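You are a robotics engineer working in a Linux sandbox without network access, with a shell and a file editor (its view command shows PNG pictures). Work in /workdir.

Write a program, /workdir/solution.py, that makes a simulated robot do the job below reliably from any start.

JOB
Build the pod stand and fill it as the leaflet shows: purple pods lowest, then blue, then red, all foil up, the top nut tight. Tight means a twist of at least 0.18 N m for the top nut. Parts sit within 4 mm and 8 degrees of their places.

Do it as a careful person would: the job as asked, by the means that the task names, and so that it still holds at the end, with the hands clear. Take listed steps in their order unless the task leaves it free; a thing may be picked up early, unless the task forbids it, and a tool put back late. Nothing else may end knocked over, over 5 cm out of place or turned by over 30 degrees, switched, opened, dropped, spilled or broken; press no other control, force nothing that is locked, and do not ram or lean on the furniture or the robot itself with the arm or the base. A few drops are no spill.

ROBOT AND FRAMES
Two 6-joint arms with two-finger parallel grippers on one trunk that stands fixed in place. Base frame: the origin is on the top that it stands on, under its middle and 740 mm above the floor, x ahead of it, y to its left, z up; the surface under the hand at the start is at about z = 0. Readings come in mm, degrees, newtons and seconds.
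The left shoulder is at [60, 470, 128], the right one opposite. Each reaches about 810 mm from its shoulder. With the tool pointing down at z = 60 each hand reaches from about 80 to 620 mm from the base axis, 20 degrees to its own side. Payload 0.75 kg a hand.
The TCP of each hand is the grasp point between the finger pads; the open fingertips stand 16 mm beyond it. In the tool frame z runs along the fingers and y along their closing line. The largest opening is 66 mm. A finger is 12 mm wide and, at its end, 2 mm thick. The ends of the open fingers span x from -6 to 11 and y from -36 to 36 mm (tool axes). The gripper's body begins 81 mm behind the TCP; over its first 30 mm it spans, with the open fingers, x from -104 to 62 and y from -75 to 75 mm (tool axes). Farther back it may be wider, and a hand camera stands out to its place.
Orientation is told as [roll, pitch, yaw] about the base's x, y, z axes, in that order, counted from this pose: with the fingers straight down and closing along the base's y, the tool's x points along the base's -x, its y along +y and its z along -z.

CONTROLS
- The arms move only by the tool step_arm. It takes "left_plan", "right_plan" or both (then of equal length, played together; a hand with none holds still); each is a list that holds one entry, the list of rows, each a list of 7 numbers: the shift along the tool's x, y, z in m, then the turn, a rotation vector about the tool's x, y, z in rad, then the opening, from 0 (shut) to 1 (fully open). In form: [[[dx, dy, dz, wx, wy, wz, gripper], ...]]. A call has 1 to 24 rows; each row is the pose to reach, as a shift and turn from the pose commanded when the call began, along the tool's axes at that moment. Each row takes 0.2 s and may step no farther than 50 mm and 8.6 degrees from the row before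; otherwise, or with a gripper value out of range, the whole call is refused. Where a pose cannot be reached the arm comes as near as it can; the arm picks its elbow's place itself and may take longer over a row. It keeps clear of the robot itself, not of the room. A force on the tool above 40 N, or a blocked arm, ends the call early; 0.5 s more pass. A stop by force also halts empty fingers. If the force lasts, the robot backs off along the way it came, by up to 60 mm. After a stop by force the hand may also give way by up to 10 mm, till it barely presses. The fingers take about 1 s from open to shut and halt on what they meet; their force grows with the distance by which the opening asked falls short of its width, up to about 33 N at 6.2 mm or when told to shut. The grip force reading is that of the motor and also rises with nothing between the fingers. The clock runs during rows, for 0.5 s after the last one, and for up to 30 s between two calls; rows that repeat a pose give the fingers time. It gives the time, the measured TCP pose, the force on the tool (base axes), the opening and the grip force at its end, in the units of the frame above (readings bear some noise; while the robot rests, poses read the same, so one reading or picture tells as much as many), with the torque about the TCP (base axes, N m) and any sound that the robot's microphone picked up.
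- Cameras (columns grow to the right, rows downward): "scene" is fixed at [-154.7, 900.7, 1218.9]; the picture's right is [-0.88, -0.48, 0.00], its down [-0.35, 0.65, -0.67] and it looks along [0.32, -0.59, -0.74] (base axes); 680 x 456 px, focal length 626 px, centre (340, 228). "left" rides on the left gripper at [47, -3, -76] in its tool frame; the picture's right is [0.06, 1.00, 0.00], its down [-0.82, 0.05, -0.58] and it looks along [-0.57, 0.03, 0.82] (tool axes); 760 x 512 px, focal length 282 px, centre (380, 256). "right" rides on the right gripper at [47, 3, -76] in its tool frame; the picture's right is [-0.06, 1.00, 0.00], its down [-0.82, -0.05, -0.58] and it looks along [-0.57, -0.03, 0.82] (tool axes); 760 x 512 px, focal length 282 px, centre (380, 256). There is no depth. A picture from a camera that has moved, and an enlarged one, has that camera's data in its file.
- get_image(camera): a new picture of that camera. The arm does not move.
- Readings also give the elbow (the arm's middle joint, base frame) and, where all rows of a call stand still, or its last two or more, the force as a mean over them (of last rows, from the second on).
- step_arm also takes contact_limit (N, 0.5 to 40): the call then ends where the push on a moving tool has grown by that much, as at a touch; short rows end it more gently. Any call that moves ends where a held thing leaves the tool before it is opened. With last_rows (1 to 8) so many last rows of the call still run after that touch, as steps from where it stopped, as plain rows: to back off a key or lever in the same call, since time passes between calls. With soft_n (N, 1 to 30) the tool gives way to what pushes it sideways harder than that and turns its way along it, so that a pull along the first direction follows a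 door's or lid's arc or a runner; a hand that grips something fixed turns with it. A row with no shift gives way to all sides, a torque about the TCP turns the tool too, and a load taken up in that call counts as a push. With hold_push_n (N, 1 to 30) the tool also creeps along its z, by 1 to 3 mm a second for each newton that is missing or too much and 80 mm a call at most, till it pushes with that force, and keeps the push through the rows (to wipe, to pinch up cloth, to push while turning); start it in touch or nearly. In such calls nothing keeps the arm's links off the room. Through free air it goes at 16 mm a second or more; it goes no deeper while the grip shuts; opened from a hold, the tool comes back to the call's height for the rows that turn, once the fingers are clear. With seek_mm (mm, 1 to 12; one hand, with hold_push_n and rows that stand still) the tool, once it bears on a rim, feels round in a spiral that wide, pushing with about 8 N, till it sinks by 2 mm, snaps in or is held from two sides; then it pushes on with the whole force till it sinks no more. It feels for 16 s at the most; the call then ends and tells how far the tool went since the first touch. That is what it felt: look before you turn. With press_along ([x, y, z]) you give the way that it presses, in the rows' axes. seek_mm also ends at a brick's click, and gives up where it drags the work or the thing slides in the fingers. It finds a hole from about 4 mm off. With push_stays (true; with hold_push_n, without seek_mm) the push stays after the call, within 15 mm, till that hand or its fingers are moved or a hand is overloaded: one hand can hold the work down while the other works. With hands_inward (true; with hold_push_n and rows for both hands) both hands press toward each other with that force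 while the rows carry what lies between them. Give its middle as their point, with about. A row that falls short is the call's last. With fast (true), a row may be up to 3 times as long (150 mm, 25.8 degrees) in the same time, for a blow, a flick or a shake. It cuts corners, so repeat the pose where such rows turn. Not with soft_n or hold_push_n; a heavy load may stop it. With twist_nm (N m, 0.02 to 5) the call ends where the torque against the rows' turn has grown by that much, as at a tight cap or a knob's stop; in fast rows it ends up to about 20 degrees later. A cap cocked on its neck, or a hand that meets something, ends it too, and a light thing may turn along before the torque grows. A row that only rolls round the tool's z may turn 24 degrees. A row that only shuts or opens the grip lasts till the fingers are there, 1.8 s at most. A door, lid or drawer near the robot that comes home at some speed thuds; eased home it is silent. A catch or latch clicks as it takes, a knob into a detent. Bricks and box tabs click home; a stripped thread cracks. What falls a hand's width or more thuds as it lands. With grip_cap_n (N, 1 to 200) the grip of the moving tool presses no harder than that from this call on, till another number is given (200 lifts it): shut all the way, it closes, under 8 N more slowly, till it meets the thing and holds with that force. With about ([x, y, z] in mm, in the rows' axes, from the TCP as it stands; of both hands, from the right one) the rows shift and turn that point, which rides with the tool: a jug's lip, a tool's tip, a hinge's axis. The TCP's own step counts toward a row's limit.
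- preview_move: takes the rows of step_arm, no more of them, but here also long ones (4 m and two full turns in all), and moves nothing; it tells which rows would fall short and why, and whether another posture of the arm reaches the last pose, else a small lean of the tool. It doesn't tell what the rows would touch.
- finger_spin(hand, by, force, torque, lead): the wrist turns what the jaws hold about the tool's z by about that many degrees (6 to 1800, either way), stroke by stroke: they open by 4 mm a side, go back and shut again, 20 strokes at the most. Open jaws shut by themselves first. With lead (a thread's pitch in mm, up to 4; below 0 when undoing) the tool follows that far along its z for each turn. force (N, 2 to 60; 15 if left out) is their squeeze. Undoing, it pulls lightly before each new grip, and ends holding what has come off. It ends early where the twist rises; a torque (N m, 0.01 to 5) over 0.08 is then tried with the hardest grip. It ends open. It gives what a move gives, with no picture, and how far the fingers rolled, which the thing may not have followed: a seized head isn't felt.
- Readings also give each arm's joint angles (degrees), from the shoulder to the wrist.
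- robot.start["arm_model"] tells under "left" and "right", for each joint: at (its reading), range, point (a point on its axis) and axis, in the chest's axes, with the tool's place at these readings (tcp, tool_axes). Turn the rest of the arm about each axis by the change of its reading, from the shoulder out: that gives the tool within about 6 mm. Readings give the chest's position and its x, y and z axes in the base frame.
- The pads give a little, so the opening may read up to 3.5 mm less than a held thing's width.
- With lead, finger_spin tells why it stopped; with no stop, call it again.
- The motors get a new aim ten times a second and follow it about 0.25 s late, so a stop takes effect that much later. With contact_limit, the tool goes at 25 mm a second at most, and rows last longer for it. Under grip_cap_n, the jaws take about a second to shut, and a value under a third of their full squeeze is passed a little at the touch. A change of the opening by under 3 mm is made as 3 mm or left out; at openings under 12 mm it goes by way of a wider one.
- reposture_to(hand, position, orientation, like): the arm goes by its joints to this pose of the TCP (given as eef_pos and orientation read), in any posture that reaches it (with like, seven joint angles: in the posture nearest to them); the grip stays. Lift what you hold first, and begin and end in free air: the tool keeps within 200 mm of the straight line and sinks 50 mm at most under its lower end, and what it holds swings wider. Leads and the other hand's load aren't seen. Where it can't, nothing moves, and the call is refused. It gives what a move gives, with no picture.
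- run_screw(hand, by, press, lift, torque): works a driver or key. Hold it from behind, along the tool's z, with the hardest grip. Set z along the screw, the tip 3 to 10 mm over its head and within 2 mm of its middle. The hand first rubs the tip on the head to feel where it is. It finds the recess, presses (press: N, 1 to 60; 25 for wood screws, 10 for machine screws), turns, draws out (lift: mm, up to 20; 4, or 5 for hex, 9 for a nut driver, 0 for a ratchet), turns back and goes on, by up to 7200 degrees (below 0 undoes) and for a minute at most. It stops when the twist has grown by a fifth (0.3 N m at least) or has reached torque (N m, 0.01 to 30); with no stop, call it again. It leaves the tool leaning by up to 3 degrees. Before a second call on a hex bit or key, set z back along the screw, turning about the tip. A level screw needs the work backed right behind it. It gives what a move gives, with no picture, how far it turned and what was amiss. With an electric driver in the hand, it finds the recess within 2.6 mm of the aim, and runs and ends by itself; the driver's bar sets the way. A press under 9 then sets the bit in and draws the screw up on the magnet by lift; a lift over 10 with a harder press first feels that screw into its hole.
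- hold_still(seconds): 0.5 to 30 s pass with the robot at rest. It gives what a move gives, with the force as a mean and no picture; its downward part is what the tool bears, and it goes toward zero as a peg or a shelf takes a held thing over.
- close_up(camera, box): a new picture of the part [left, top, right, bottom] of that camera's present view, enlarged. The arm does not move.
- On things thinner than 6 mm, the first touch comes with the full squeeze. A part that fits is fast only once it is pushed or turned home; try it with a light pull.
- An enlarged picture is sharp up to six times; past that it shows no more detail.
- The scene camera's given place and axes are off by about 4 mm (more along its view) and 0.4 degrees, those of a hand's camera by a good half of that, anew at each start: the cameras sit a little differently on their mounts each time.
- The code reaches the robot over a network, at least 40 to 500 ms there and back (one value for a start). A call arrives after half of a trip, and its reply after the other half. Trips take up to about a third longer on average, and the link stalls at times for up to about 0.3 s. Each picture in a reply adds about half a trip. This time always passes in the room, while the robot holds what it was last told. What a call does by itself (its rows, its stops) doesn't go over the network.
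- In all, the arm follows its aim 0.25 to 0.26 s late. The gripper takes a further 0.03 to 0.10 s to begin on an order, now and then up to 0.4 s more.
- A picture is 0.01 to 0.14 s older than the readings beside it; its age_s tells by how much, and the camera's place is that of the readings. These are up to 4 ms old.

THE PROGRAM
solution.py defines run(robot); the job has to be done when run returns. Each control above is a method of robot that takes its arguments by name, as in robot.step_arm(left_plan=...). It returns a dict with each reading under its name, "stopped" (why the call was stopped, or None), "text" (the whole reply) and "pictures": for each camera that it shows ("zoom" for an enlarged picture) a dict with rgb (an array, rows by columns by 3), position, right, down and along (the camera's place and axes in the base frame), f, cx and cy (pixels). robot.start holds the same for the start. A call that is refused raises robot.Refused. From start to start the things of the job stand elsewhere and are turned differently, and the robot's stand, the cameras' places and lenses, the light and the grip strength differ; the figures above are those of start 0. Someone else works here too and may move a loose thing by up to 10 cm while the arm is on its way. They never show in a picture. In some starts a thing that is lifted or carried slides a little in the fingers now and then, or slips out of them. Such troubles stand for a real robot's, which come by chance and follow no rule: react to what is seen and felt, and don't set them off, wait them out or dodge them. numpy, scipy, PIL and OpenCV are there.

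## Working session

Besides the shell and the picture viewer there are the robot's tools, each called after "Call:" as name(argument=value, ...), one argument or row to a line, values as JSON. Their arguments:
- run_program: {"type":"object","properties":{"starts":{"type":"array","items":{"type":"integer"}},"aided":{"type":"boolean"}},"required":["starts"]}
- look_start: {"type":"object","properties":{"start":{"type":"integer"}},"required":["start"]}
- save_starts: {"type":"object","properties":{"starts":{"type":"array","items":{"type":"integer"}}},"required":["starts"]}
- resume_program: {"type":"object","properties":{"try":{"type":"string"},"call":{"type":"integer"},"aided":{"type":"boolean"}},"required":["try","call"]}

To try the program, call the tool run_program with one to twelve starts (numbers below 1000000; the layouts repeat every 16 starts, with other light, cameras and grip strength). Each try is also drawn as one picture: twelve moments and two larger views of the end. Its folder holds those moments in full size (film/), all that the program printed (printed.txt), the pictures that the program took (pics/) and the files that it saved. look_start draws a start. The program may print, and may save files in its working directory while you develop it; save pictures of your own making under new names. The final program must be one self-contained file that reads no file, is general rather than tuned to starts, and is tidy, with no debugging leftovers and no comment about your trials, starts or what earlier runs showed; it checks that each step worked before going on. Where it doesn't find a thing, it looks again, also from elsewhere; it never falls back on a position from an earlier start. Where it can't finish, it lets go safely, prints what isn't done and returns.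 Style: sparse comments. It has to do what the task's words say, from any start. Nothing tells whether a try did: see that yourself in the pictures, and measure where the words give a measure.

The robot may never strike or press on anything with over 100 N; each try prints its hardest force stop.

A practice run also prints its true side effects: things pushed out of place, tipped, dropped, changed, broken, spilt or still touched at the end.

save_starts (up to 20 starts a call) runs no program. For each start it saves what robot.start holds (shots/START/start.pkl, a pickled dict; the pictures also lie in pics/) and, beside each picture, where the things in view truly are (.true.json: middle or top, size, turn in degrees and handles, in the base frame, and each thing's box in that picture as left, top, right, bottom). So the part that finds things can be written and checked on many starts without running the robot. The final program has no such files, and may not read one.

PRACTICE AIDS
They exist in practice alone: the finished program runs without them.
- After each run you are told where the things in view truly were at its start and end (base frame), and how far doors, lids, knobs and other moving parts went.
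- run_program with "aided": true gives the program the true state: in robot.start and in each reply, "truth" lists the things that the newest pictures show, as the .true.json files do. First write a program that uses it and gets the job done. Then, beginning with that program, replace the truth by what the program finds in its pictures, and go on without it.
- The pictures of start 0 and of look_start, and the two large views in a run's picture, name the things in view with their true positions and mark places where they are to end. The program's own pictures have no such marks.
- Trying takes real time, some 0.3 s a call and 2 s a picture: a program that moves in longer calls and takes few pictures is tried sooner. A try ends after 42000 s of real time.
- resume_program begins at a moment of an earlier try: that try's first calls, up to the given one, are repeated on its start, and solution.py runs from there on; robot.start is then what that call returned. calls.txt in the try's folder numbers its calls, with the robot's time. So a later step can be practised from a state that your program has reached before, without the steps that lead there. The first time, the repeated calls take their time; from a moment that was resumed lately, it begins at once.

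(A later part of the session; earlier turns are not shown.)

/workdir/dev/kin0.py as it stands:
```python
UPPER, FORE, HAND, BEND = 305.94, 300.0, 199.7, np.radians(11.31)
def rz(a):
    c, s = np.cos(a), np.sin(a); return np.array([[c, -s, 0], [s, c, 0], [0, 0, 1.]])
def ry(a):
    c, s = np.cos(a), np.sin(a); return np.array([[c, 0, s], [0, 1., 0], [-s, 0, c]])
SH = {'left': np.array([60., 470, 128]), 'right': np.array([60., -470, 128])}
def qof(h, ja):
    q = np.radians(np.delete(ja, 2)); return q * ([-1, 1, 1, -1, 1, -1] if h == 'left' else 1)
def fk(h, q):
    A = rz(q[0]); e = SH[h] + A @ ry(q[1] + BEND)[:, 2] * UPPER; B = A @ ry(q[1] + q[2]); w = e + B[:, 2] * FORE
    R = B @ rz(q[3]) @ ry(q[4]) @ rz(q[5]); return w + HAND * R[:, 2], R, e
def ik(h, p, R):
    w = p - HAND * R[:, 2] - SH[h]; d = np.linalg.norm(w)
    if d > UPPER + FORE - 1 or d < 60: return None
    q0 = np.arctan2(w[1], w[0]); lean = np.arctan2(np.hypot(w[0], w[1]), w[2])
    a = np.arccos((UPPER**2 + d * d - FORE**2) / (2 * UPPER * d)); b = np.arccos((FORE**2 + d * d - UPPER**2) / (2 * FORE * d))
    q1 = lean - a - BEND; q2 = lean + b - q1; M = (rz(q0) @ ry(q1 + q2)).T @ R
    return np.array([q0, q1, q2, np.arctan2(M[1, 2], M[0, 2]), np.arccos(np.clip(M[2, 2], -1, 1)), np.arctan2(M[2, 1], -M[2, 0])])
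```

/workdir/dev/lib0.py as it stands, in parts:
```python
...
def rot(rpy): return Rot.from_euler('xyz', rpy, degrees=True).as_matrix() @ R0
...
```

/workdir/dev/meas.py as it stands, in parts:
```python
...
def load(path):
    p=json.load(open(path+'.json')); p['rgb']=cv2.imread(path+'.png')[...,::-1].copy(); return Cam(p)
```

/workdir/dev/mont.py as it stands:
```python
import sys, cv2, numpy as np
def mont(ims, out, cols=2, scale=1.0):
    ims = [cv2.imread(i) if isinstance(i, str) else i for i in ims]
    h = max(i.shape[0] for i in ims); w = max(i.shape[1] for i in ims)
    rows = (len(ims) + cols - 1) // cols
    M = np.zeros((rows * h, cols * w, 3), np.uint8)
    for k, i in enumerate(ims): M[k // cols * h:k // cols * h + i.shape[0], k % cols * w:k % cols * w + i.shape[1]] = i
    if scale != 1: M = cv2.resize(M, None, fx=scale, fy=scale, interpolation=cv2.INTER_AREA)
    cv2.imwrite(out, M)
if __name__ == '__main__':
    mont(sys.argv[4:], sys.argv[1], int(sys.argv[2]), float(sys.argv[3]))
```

View /workdir/start0/pics/000_scene.png

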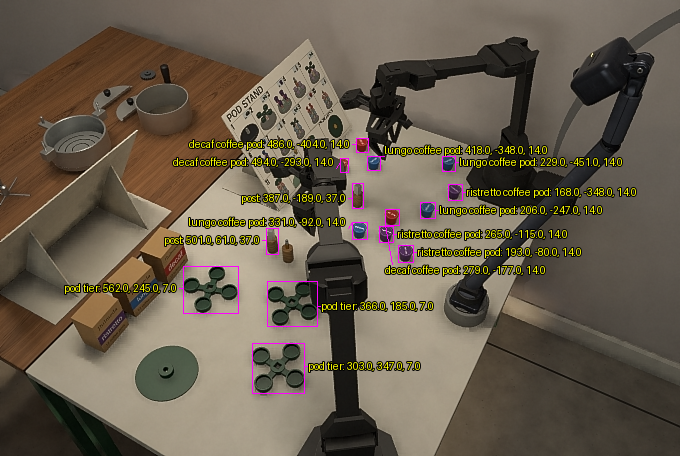

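```bash
cd /workdir && cat dev/cal2.py dev/fr.py dev/e3.py dev/e5.py; ls runs/007_start0 runs/007_start0/pics | head -30; ls shots/0 shots/0/pics; python -c "
import pickle
s=pickle.load(open('shots/0/start.pkl','rb')); print(s.keys()); print(s['text'][:1500])"; cat shots/0/pics/*scene.true.json | head -c 1200
```

```text
import sys; sys.path.insert(0,'/workdir/dev')
from cal1 import *
exec(open('/workdir/dev/kin0.py').read())
np.set_printoptions(suppress=True,linewidth=200,precision=2)
def grav(q):
    a=q[1]+BEND; f=q[1]+q[2]; p,R,e=fk('right',q); A=rz(q[0]); B=A@ry(f); z=R[:,2]; up=np.array([0,0,1.])
    hand=np.cross(z*.08-R[:,0]*.01,-up)*.9*9.8
    t5=hand@(B@rz(q[3]))[:,1]; t4=hand@B[:,2]; t3=hand@A[:,1]+np.sin(f)*9.8*(.3*.9+.15*.8); t2=t3+np.sin(a)*9.8*(.306*1.7+.2*.8)
    return np.array([0,t2,t3,t4,t5,0])
def pred(h,s,x):
    q=qof(h,s['q']); p,R,_=fk(h,q); p2,R2,_=fk(h,q+x[:6]+(x[12:18]*grav(q) if len(x)>12 else 0))
    D=R2@R.T; pc=p2+D@(s['p0']-p)+R2@x[6:9]; Rc=s['R0']@D.T@Rot.from_rotvec(R2@x[9:12]).as_matrix().T
    return pc,Rc
def err(h,s,x):
    pc,Rc=pred(h,s,x); return np.r_[s['p']-pc,Rot.from_matrix(s['R'].T@Rc).as_rotvec()]
def fit(h,res,n=12):
    Ls=[np.linalg.cholesky(np.linalg.inv(s['C']+np.diag([.7**2]*3+[.002**2]*3))).T for s in res]
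    pri=np.r_[[.05]*6,[3]*3,[.006]*3,[.01]*6][:n]
    return least_squares(lambda x:np.r_[np.concatenate([L@err(h,s,x) for s,L in zip(res,Ls)]),x/pri],np.zeros(n),loss='soft_l1',x_scale=pri).x
if __name__=='__main__':
  D=pickle.load(open('/tmp/cal.pkl','rb')); out={}
  for (run,h),res in D.items():
    x=fit(h,res)
    L=pickle.load(open(f'runs/{run}/log.pkl','rb')); T={}
    for t,r in L:
        for k in r.get('truth',[]): T[tuple(k['centre'])]=k
    rs=[r for t,r in L if t=='cal' and h in r['pictures']]
    fing=cv2.dilate((np.percentile([r['pictures'][h]['rgb'].mean(2) for r in rs],80,axis=0)<75).astype(np.uint8),np.ones((9,9)))>0
    new=[]
    for s,r in zip(res,rs):
        cam=Cam(r['pictures'][h]); cam.pos,cam.R=pred(h,s,x); t=solve(cam,list(T.values()),fing,True); t.update({k:s[k] for k in ('p0','R0','q','tcp','ori','F','M')}); new.append(t)
    out[run,h]=new
    for n in (12,18):
        x=fit(h,new,n); E=np.array([err(h,s,x) for s in new]); E[:,3:]*=57.3; good=np.array([s['n']>=7 for s in new])
        print(run,h,'off',np.degrees(x[:6]),'cam',x[6:9],np.degrees(x[9:12]),np.degrees(x[12:]),'\n   mad',np.median(np.abs(E[good]),0)*1.48,'max',np.abs(E[good]).max(0))
  pickle.dump(out,open('/tmp/cal2.pkl','wb'))
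import sys,pickle,numpy as np,cv2
from scipy.spatial.transform import Rotation as Rot
exec(open('/workdir/dev/lib0.py').read()); exec(open('/workdir/dev/kin0.py').read())
np.set_printoptions(suppress=True,linewidth=200,precision=2)
W,H=250,220; M=np.full((4*H,6*W,3),255,np.uint8)
for si,s in enumerate((0,7)):
    O=pickle.load(open(f'runs/009_start{s}/out.pkl','rb')); h='right'; seg=-1
    for t,pc,Rc,row,st in O:
        q=ik(h,np.array(st['right_eef_pos']),rot(st['right_orientation'])); qc=ik(h,pc,Rc)
        if t=='rep': seg+=1; print('rep',np.degrees(qc-q)); k=0
        else:
            k+=1; dq=np.degrees(q-qp); e=np.degrees(qc-q)
            if t=='h': print('hold',dq); qp=q; continue
            for j in range(6):
                x0,y0=j*W,(2*si+seg)*H; cv2.line(M,(x0,y0+H//2),(x0+W,y0+H//2),(200,200,200)); cv2.line(M,(x0+W//2,y0),(x0+W//2,y0+H),(200,200,200)); cv2.rectangle(M,(x0,y0),(x0+W,y0+H),(0,0,0))
                for g in (-1,-.5,.5,1): cv2.line(M,(x0+W//2-5,int(y0+H/2-g*80)),(x0+W//2+5,int(y0+H/2-g*80)),(0,0,0))
                cv2.circle(M,(int(x0+W/2+np.arcsinh(dq[j]*5)*24),int(y0+H/2-np.clip(e[j],-1.35,1.35)*80)),2,(255-k*4,0,k*4),-1)
        qp=q
cv2.imwrite('/tmp/a.png',M)
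def run(robot):
    b = B(robot); rng = np.random.default_rng(int(abs(robot.start['left_eef_pos'][0]) * 10))
    for h in ('left', 'right'):
        p, R, e = fk(h, qof(h, b.st[h + '_joint angles'])); print(np.round(p - b.pose(h)[0], 2), np.round(np.degrees(Rot.from_matrix(R @ b.pose(h)[1].T).as_rotvec()), 2))
    b.move('left', [250, 330, 200], ypose(0))
    for h, sg in (('right', -1), ('left', 1)):
        n = 0; last = None
        while n < 22:
            p = np.array([rng.uniform(170, 420), sg * rng.uniform(-10, 400), rng.uniform(115, 230)])
            rad = np.degrees(np.arctan2(p[1] - SH[h][1], p[0] - 60))
            yaw = rad + rng.uniform(-60, 60); R = ypose(yaw, rng.choice([0, 0, 15, 30])); q = ik(h, p, R)
            if q is None or q[4] < .7 or q[2] < .45 or fk(h, q)[2][1] < -540 or (yaw * sg > 25 and h == 'right'): continue
            b.move(h, p, R, 1); b.img(h, 'cal'); n += 1
        if h == 'right':
            b.move(h, [330, -20, 130], ypose(55, 20), 2)
            for ax in range(3):
                for st in [1.5] * 5 + [-1.5] * 7:
                    d = np.zeros(3); d[ax] = st; b.rel(h, d, tag='step'); b.zoom(h, [230, 60, 530, 262], 'step%d' % ax) if ax < 2 else 0
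            b.move(h, [250, -300, 200], ypose(0))
    b.save()
def run(robot):
    b = B(robot); rng = np.random.default_rng(1); out = []
    b.move('left', [250, 330, 200], ypose(0))
    for h, p0, R0_ in (('right', [330, -40, 150], ypose(55, 25)), ('right', [330, -250, 150], ypose(30, 0))):
        rpy = Rot.from_matrix(R0_ @ R0.T).as_euler('xyz', degrees=True)
        r = b.note('rep', robot.reposture_to(hand=h, position=p0, orientation=list(rpy))); b.show(h, 'rep')
        pc, Rc = np.array(p0, float), R0_; qc0 = ik(h, pc, Rc); qc = qc0.copy()
        out.append(('rep', pc, Rc, None, dict(b.st, pictures=0)))
        for k in range(60):
            amp = [3, 1.5, .6, .3, .3][k % 5] if k < 50 else 6
            qt = (qc0 if amp >= 3 else qc) + np.radians(rng.uniform(-1, 1, 6) * amp * [1, .7, .7, 2, 2, 2])
            n = 4 if amp > 1 else 1; rows = []
            for i in range(n + 1):
                p, R, _ = fk(h, qc + (qt - qc) * min(1, (i + 1) / n)); rows.append(list(Rc.T @ (p - pc) / 1000) + list(Rot.from_matrix(Rc.T @ R).as_rotvec()) + [1])
            try: r = b.note('j', robot.step_arm(right_plan=[rows]))
            except robot.Refused as e: print(e); continue
            qc = qt; pc, Rc, _ = fk(h, qc); out.append(('j', pc, Rc, rows[-1], dict(b.st, pictures=0)))
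            if k % 20 == 19:
                b.note('h', robot.hold_still(seconds=3)); out.append(('h', pc, Rc, None, dict(b.st, pictures=0)))
    pickle.dump(out, open('out.pkl', 'wb'))
runs/007_start0:
calls.txt
film
film.png
log.pkl
pics
printed.txt
solution.py

runs/007_start0/pics:
000_left.json
000_left.png
000_right.json
000_right.png
000_scene.json
000_scene.png
003_right.json
003_right.png
006_right.json
006_right.png
008_right.json
008_right.png
010_right.json
010_right.png
013_right.json
013_right.png
015_right.json
015_right.png
017_right.json
017_right.png
shots/0:
pics
start.pkl

shots/0/pics:
000_left.json
000_left.png
000_left.true.json
000_right.json
000_right.png
000_right.true.json
000_scene.json
000_scene.png
000_scene.true.json
dict_keys(['stopped', 'text', 'time_s', 'left_eef_pos', 'left_orientation', 'left_force', 'left_moment', 'left_grip_width', 'left_grasp_force', 'left_joint angles', 'left_elbow', 'right_eef_pos', 'right_orientation', 'right_force', 'right_moment', 'right_grip_width', 'right_grasp_force', 'right_joint angles', 'right_elbow', 'chest position', 'chest axes', 'pictures', 'arm_model'])
time_s: 0.0
left_eef_pos: [342.1, 81.3, 210.3]
left_orientation: [1.1, 0.9, -0.5]
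left_force: [0.7, 0.3, 1.1]
left_moment: [-0.01, -0.01, 0.0]
left_grip_width: 66.0
left_grasp_force: 0.1
left_joint angles: [54.0, 26.6, 0.0, 55.7, 0.1, 99.2, 53.4]
left_elbow: [170.0, 318.0, 370.1]
right_eef_pos: [305.7, -175.3, 242.7]
right_orientation: [-0.9, 0.8, 0.3]
right_force: [0.5, 0.0, 0.3]
right_moment: [-0.05, -0.02, -0.01]
right_grip_width: 66.0
right_grasp_force: 0.0
right_joint angles: [50.2, 5.6, 0.0, 80.2, 0.0, 95.3, 49.8]
right_elbow: [117.1, -401.9, 420.9]
chest position: [-0.2, -0.0, 128.1]
chest axes: [[1.0, -0.0004, 0.0], [0.0004, 1.0, 0.0], [0.0, 0.0, 1.0]]
{"time_s": 0.0, "things": [{"name": "pod tier", "centre": [366.0, 185.0, 7.0], "size": [136.0, 136.0, 14.0], "yaw": -3.0, "tilt": 0, "foot_top_z": [0.0, 14.0], "box": [267, 281, 317, 326]}, {"name": "ristretto coffee pod", "centre": [265.0, -115.0, 14.0], "size": [38.0, 38.0, 27.0], "yaw": 4.0, "tilt": 0, "foot_top_z": [0.0, 27.0], "box": [379, 226, 393, 242]}, {"name": "ristretto coffee pod", "centre": [193.0, -80.0, 14.0], "size": [38.0, 38.0, 27.0], "yaw": 123.0, "tilt": 0, "foot_top_z": [0.0, 27.0], "box": [398, 245, 413, 262]}, {"name": "ristretto coffee pod", "centre": [479.0, -211.0, 14.0], "size": [38.0, 38.0, 27.0], "yaw": -130.0, "tilt": 0, "foot_top_z": [0.0, 27.0]}, {"name": "ristretto coffee pod", "centre": [168.0, -348.0, 14.0], "size": [38.0, 38.0, 27.0], "yaw": 158.0, "tilt": 0, "foot_top_z": [0.0, 27.0], "box": [448, 184, 462, 200]}, {"name": "post", "centre": [387.0, -189.0, 37.0], "size": [28.0, 28.0, 74.0], "yaw": 75.0, "tilt": 0, "foot_top_z": [0.0, 74.0], "box": [352, 183, 363, 208]}, {"name": "pod tier", "centre": [303.0, 347.0, 7.0], "size": [136.0, 136.0, 14.0], "yaw": -97.0, "tilt": 0, "foot_top_z": [0.0, 14.0], "box": [252, 343, 304, 393]}, {"name": "lung
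```

```bash
cd /workdir && rm -f /tmp/a.png && python dev/tv.py; ls runs/003_start2/pics runs/004_start2/pics runs/008_start2/pics | grep png
```

```text
9 0.43; 9 0.39; 5 0.4; 4 0.39; 9 0.39; 5 0.47; 2 0.46; 12 0.56; 4 0.4; 9 0.59; 5 0.46; 000_left.png
000_right.png
000_scene.png
001_zoom.png
002_zoom.png
003_zoom.png
004_zoom.png
005_zoom.png
006_left.png
000_left.png
000_right.png
000_scene.png
005_zoom.png
006_right.png
008_scene.png
011_left.png
000_left.png
000_right.png
000_scene.png
010_zoom.png
013_zoom.png
017_left.png
018_zoom.png
035_zoom.png
048_zoom.png
057_right.png
```

View /tmp/a.png

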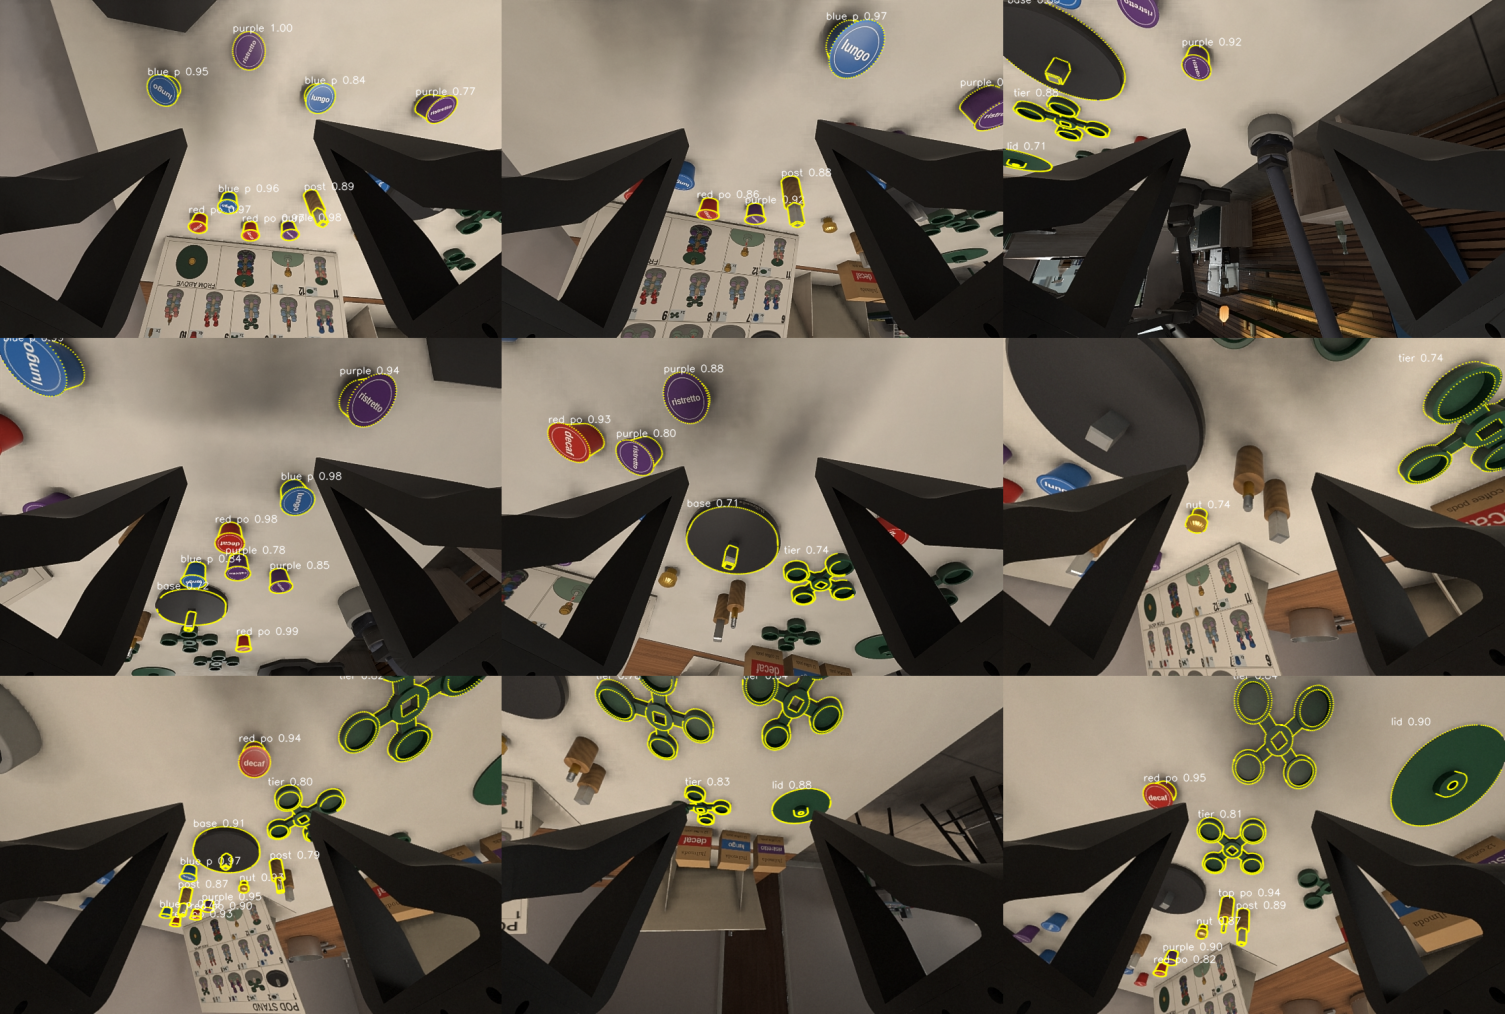

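```bash
cd /workdir && python dev/mont.py /tmp/b.png 2 1 runs/004_start2/pics/005_zoom.png runs/008_start2/pics/010_zoom.png runs/008_start2/pics/018_zoom.png runs/008_start2/pics/048_zoom.png
```

```text
(no output)
```

View /tmp/b.png

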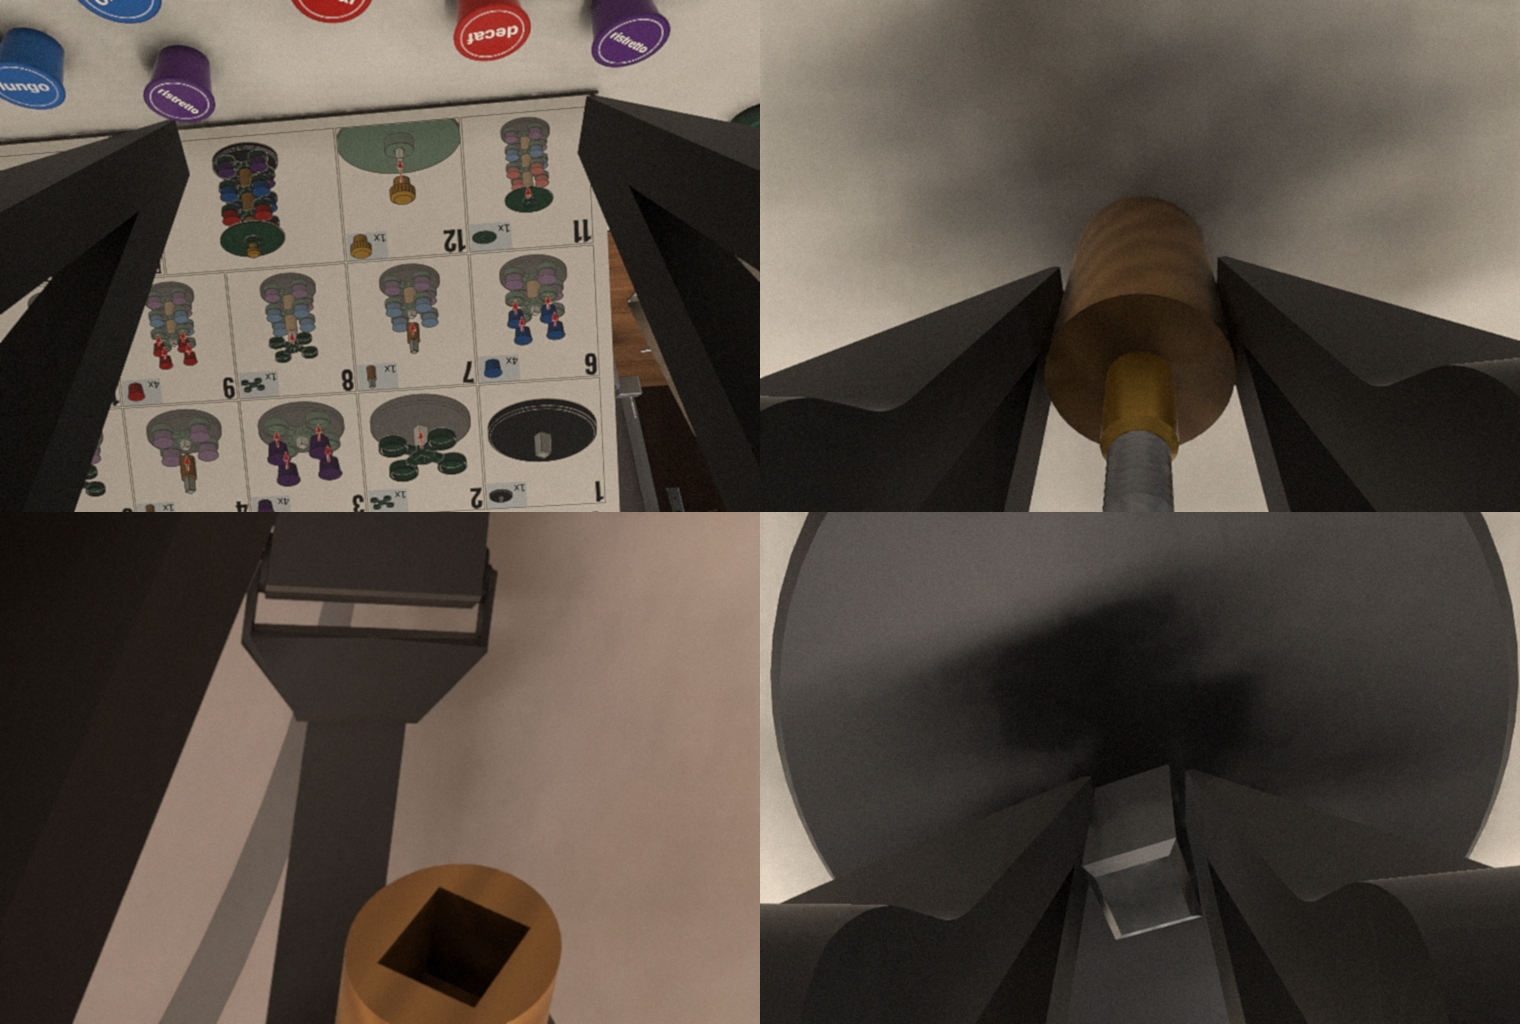

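```bash
cd /workdir && cat > dev/fr2.py <<'EOF'
import sys,pickle,numpy as np
exec(open('/workdir/dev/lib0.py').read()); exec(open('/workdir/dev/kin0.py').read())
np.set_printoptions(suppress=True,linewidth=200,precision=3)
for s in (0,7):
    O=pickle.load(open(f'runs/009_start{s}/out.pkl','rb')); h='right'; seg=-1; D=[]
    for t,pc,Rc,row,st in O:
        q=ik(h,np.array(st['right_eef_pos']),rot(st['right_orientation'])); qc=ik(h,pc,Rc)
        if t=='rep': seg+=1
        elif t=='j': D.append((seg,q,np.degrees(q-qp),np.degrees(qc-q),np.r_[st['right_force'],st['right_moment']]))
        qp=q
    for g in (0,1):
        d=[x for x in D if x[0]==g]; print('start',s,'seg',g,np.degrees(np.mean([x[1] for x in d],0)))
        dq=np.array([x[2] for x in d]); e=np.array([x[3] for x in d])
        for sg in (1,-1):
            for lo,hi in ((.15,1),(1,20)):
                print('   ',sg,lo,[f'{e[m,j].mean():.2f}~{e[m,j].std():.2f}' for j in range(6) for m in [(dq[:,j]*sg>lo)&(dq[:,j]*sg<hi)]])
    # stiffness: joint torque from the force reading against e
    A=[];E=[]
    for g,q,dq,e,F in D:
        p,R,_=fk(h,q); J=np.array([np.r_[(fk(h,q+1e-5*np.eye(6)[j])[0]-p)/1e-5/1000,Rot.from_matrix(fk(h,q+1e-5*np.eye(6)[j])[1]@R.T).as_rotvec()/1e-5] for j in range(6)])
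        A.append(np.r_[J@F,g]);E.append(e)
    A=np.array(A);E=np.array(E)
    for j in range(6):
        X=np.c_[E[:,j],A[:,6]==0,A[:,6]==1]; c=np.linalg.lstsq(X,A[:,j],rcond=None)[0]; print('  j',j,'Nm/deg',c[0].round(3),'e0',(-c[1:]/c[0]).round(2),'res',(A[:,j]-X@c).std().round(3))
print(O[3][4]['text'])
p=pickle.load(open('shots/0/start.pkl','rb'))['pictures']['left']; print({k:v for k,v in p.items() if k!='rgb'})
EOF
python dev/fr2.py 2>&1 | grep -v Warn
```

```text
start 0 seg 0 [57.864 15.074 89.962 -0.286 49.678  3.697]
    1 0.15 ['0.22~0.05', '-0.89~0.50', '-0.26~0.10', '0.08~0.11', '-0.18~0.20', '0.10~0.20']
    1 1 ['0.17~0.08', '-0.37~0.06', '-0.23~0.15', '0.19~0.16', '-0.03~0.20', '0.18~0.19']
    -1 0.15 ['-0.28~0.06', '-1.59~0.49', '-0.85~0.15', '0.05~0.24', '-0.21~0.16', '-0.21~0.18']
    -1 1 ['-0.26~0.10', '-1.79~0.07', '-0.89~0.18', '-0.01~0.16', '-0.32~0.17', '-0.28~0.21']
start 0 seg 1 [ 39.058   0.559 106.036   0.982  76.067  10.308]
    1 0.15 ['0.16~0.04', '-0.24~0.08', '-0.15~0.08', '0.11~0.15', '0.10~0.13', '0.32~0.18']
    1 1 ['0.18~0.05', '-0.26~0.06', '-0.13~0.13', '0.16~0.15', '0.17~0.15', '0.20~0.12']
    -1 0.15 ['-0.35~0.14', '-1.22~0.04', '-0.97~0.04', '-0.10~0.16', '-0.06~0.12', '-0.24~0.21']
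    -1 1 ['-0.32~0.06', '-1.29~0.10', '-0.99~0.07', '-0.12~0.11', '-0.10~0.18', '-0.43~0.15']
  j 0 Nm/deg -0.677 e0 [-0.01 -0.05] res 0.273
  j 1 Nm/deg -0.549 e0 [-0.53 -0.51] res 0.563
  j 2 Nm/deg -3.751 e0 [-0.58 -0.5 ] res 0.718
  j 3 Nm/deg -0.105 e0 [-0.03  0.09] res 0.139
  j 4 Nm/deg -0.904 e0 [-0.29 -0.01] res 0.85
  j 5 Nm/deg -0.164 e0 [-0.1  -0.07] res 0.046
start 7 seg 0 [57.852 15.049 89.971 -0.277 49.676  3.683]
    1 0.15 ['0.30~0.07', '-0.63~0.07', '-0.16~0.13', '0.14~0.22', '-0.09~0.22', '0.18~0.24']
    1 1 ['0.32~0.11', '-0.33~0.10', '-0.17~0.31', '0.26~0.20', '-0.03~0.19', '0.19~0.21']
    -1 0.15 ['-0.32~0.16', '-1.66~0.15', '-0.93~0.44', '-0.01~0.14', '-0.22~0.27', '-0.06~0.35']
    -1 1 ['-0.25~0.13', '-1.66~0.32', '-1.15~0.18', '-0.11~0.20', '-0.34~0.23', '-0.31~0.32']
start 7 seg 1 [ 39.042   0.528 106.028   0.98   76.148  10.318]
    1 0.15 ['0.31~0.15', '-0.38~0.12', '-0.09~0.13', '0.09~0.11', '-0.08~0.19', '0.24~0.14']
    1 1 ['0.18~0.18', '-0.24~0.17', '0.09~0.16', '0.20~0.11', '0.13~0.23', '0.11~0.24']
    -1 0.15 ['-0.36~0.13', '-1.11~0.22', '-0.92~0.24', '-0.09~0.12', '-0.10~0.15', '-0.30~0.17']
    -1 1 ['-0.29~0.08', '-1.26~0.13', '-1.15~0.30', '-0.11~0.09', '-0.14~0.19', '-0.30~0.20']
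  j 0 Nm/deg -0.385 e0 [0.   0.07] res 0.253
  j 1 Nm/deg -0.419 e0 [-0.25 -0.4 ] res 0.662
  j 2 Nm/deg -2.898 e0 [-0.56 -0.47] res 1.02
  j 3 Nm/deg -0.136 e0 [0.03 0.24] res 0.125
  j 4 Nm/deg -0.846 e0 [-0.24 -0.06] res 0.905
  j 5 Nm/deg -0.122 e0 [-0.02 -0.07] res 0.052
time_s: 8.1
left_eef_pos: [250.4, 330.5, 200.8]
left_orientation: [-0.5, 0.0, 0.1]
left_force: [3.1, -2.7, 2.6]
left_moment: [0.05, 0.03, 0.07]
left_grip_width: 66.0
left_grasp_force: 0.0
left_joint angles: [35.9, -23.2, 0.0, 118.4, 0.4, 84.6, 35.9]
left_elbow: [8.1, 507.1, 426.9]
right_eef_pos: [322.5, -27.3, 135.2]
right_orientation: [2.0, -24.2, 55.5]
right_force: [-2.7, -6.2, -1.2]
right_moment: [-0.05, 0.07, 0.0]
right_grip_width: 66.0
right_grasp_force: 0.1
right_joint angles: [59.2, 16.8, 0.0, 88.9, 0.6, 50.1, 3.0]
right_elbow: [134.0, -347.0, 398.0]
right joints allow a turn about the tool's z of: [170.0, -170.0]
chest position: [0.0, -0.1, 128.0]
chest axes: [[1.0, 0.0, 0.0], [0.0, 1.0, 0.0], [0.0, 0.0, 1.0]]
{'position': array([297.2,  78. , 286.7]), 'right': array([-0.05 ,  0.999,  0.02 ]), 'down': array([0.826, 0.03 , 0.564]), 'along': array([ 0.562,  0.044, -0.826]), 'f': 282.3, 'cx': 380.0, 'cy': 256.0, 'age_s': 0.094}
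```

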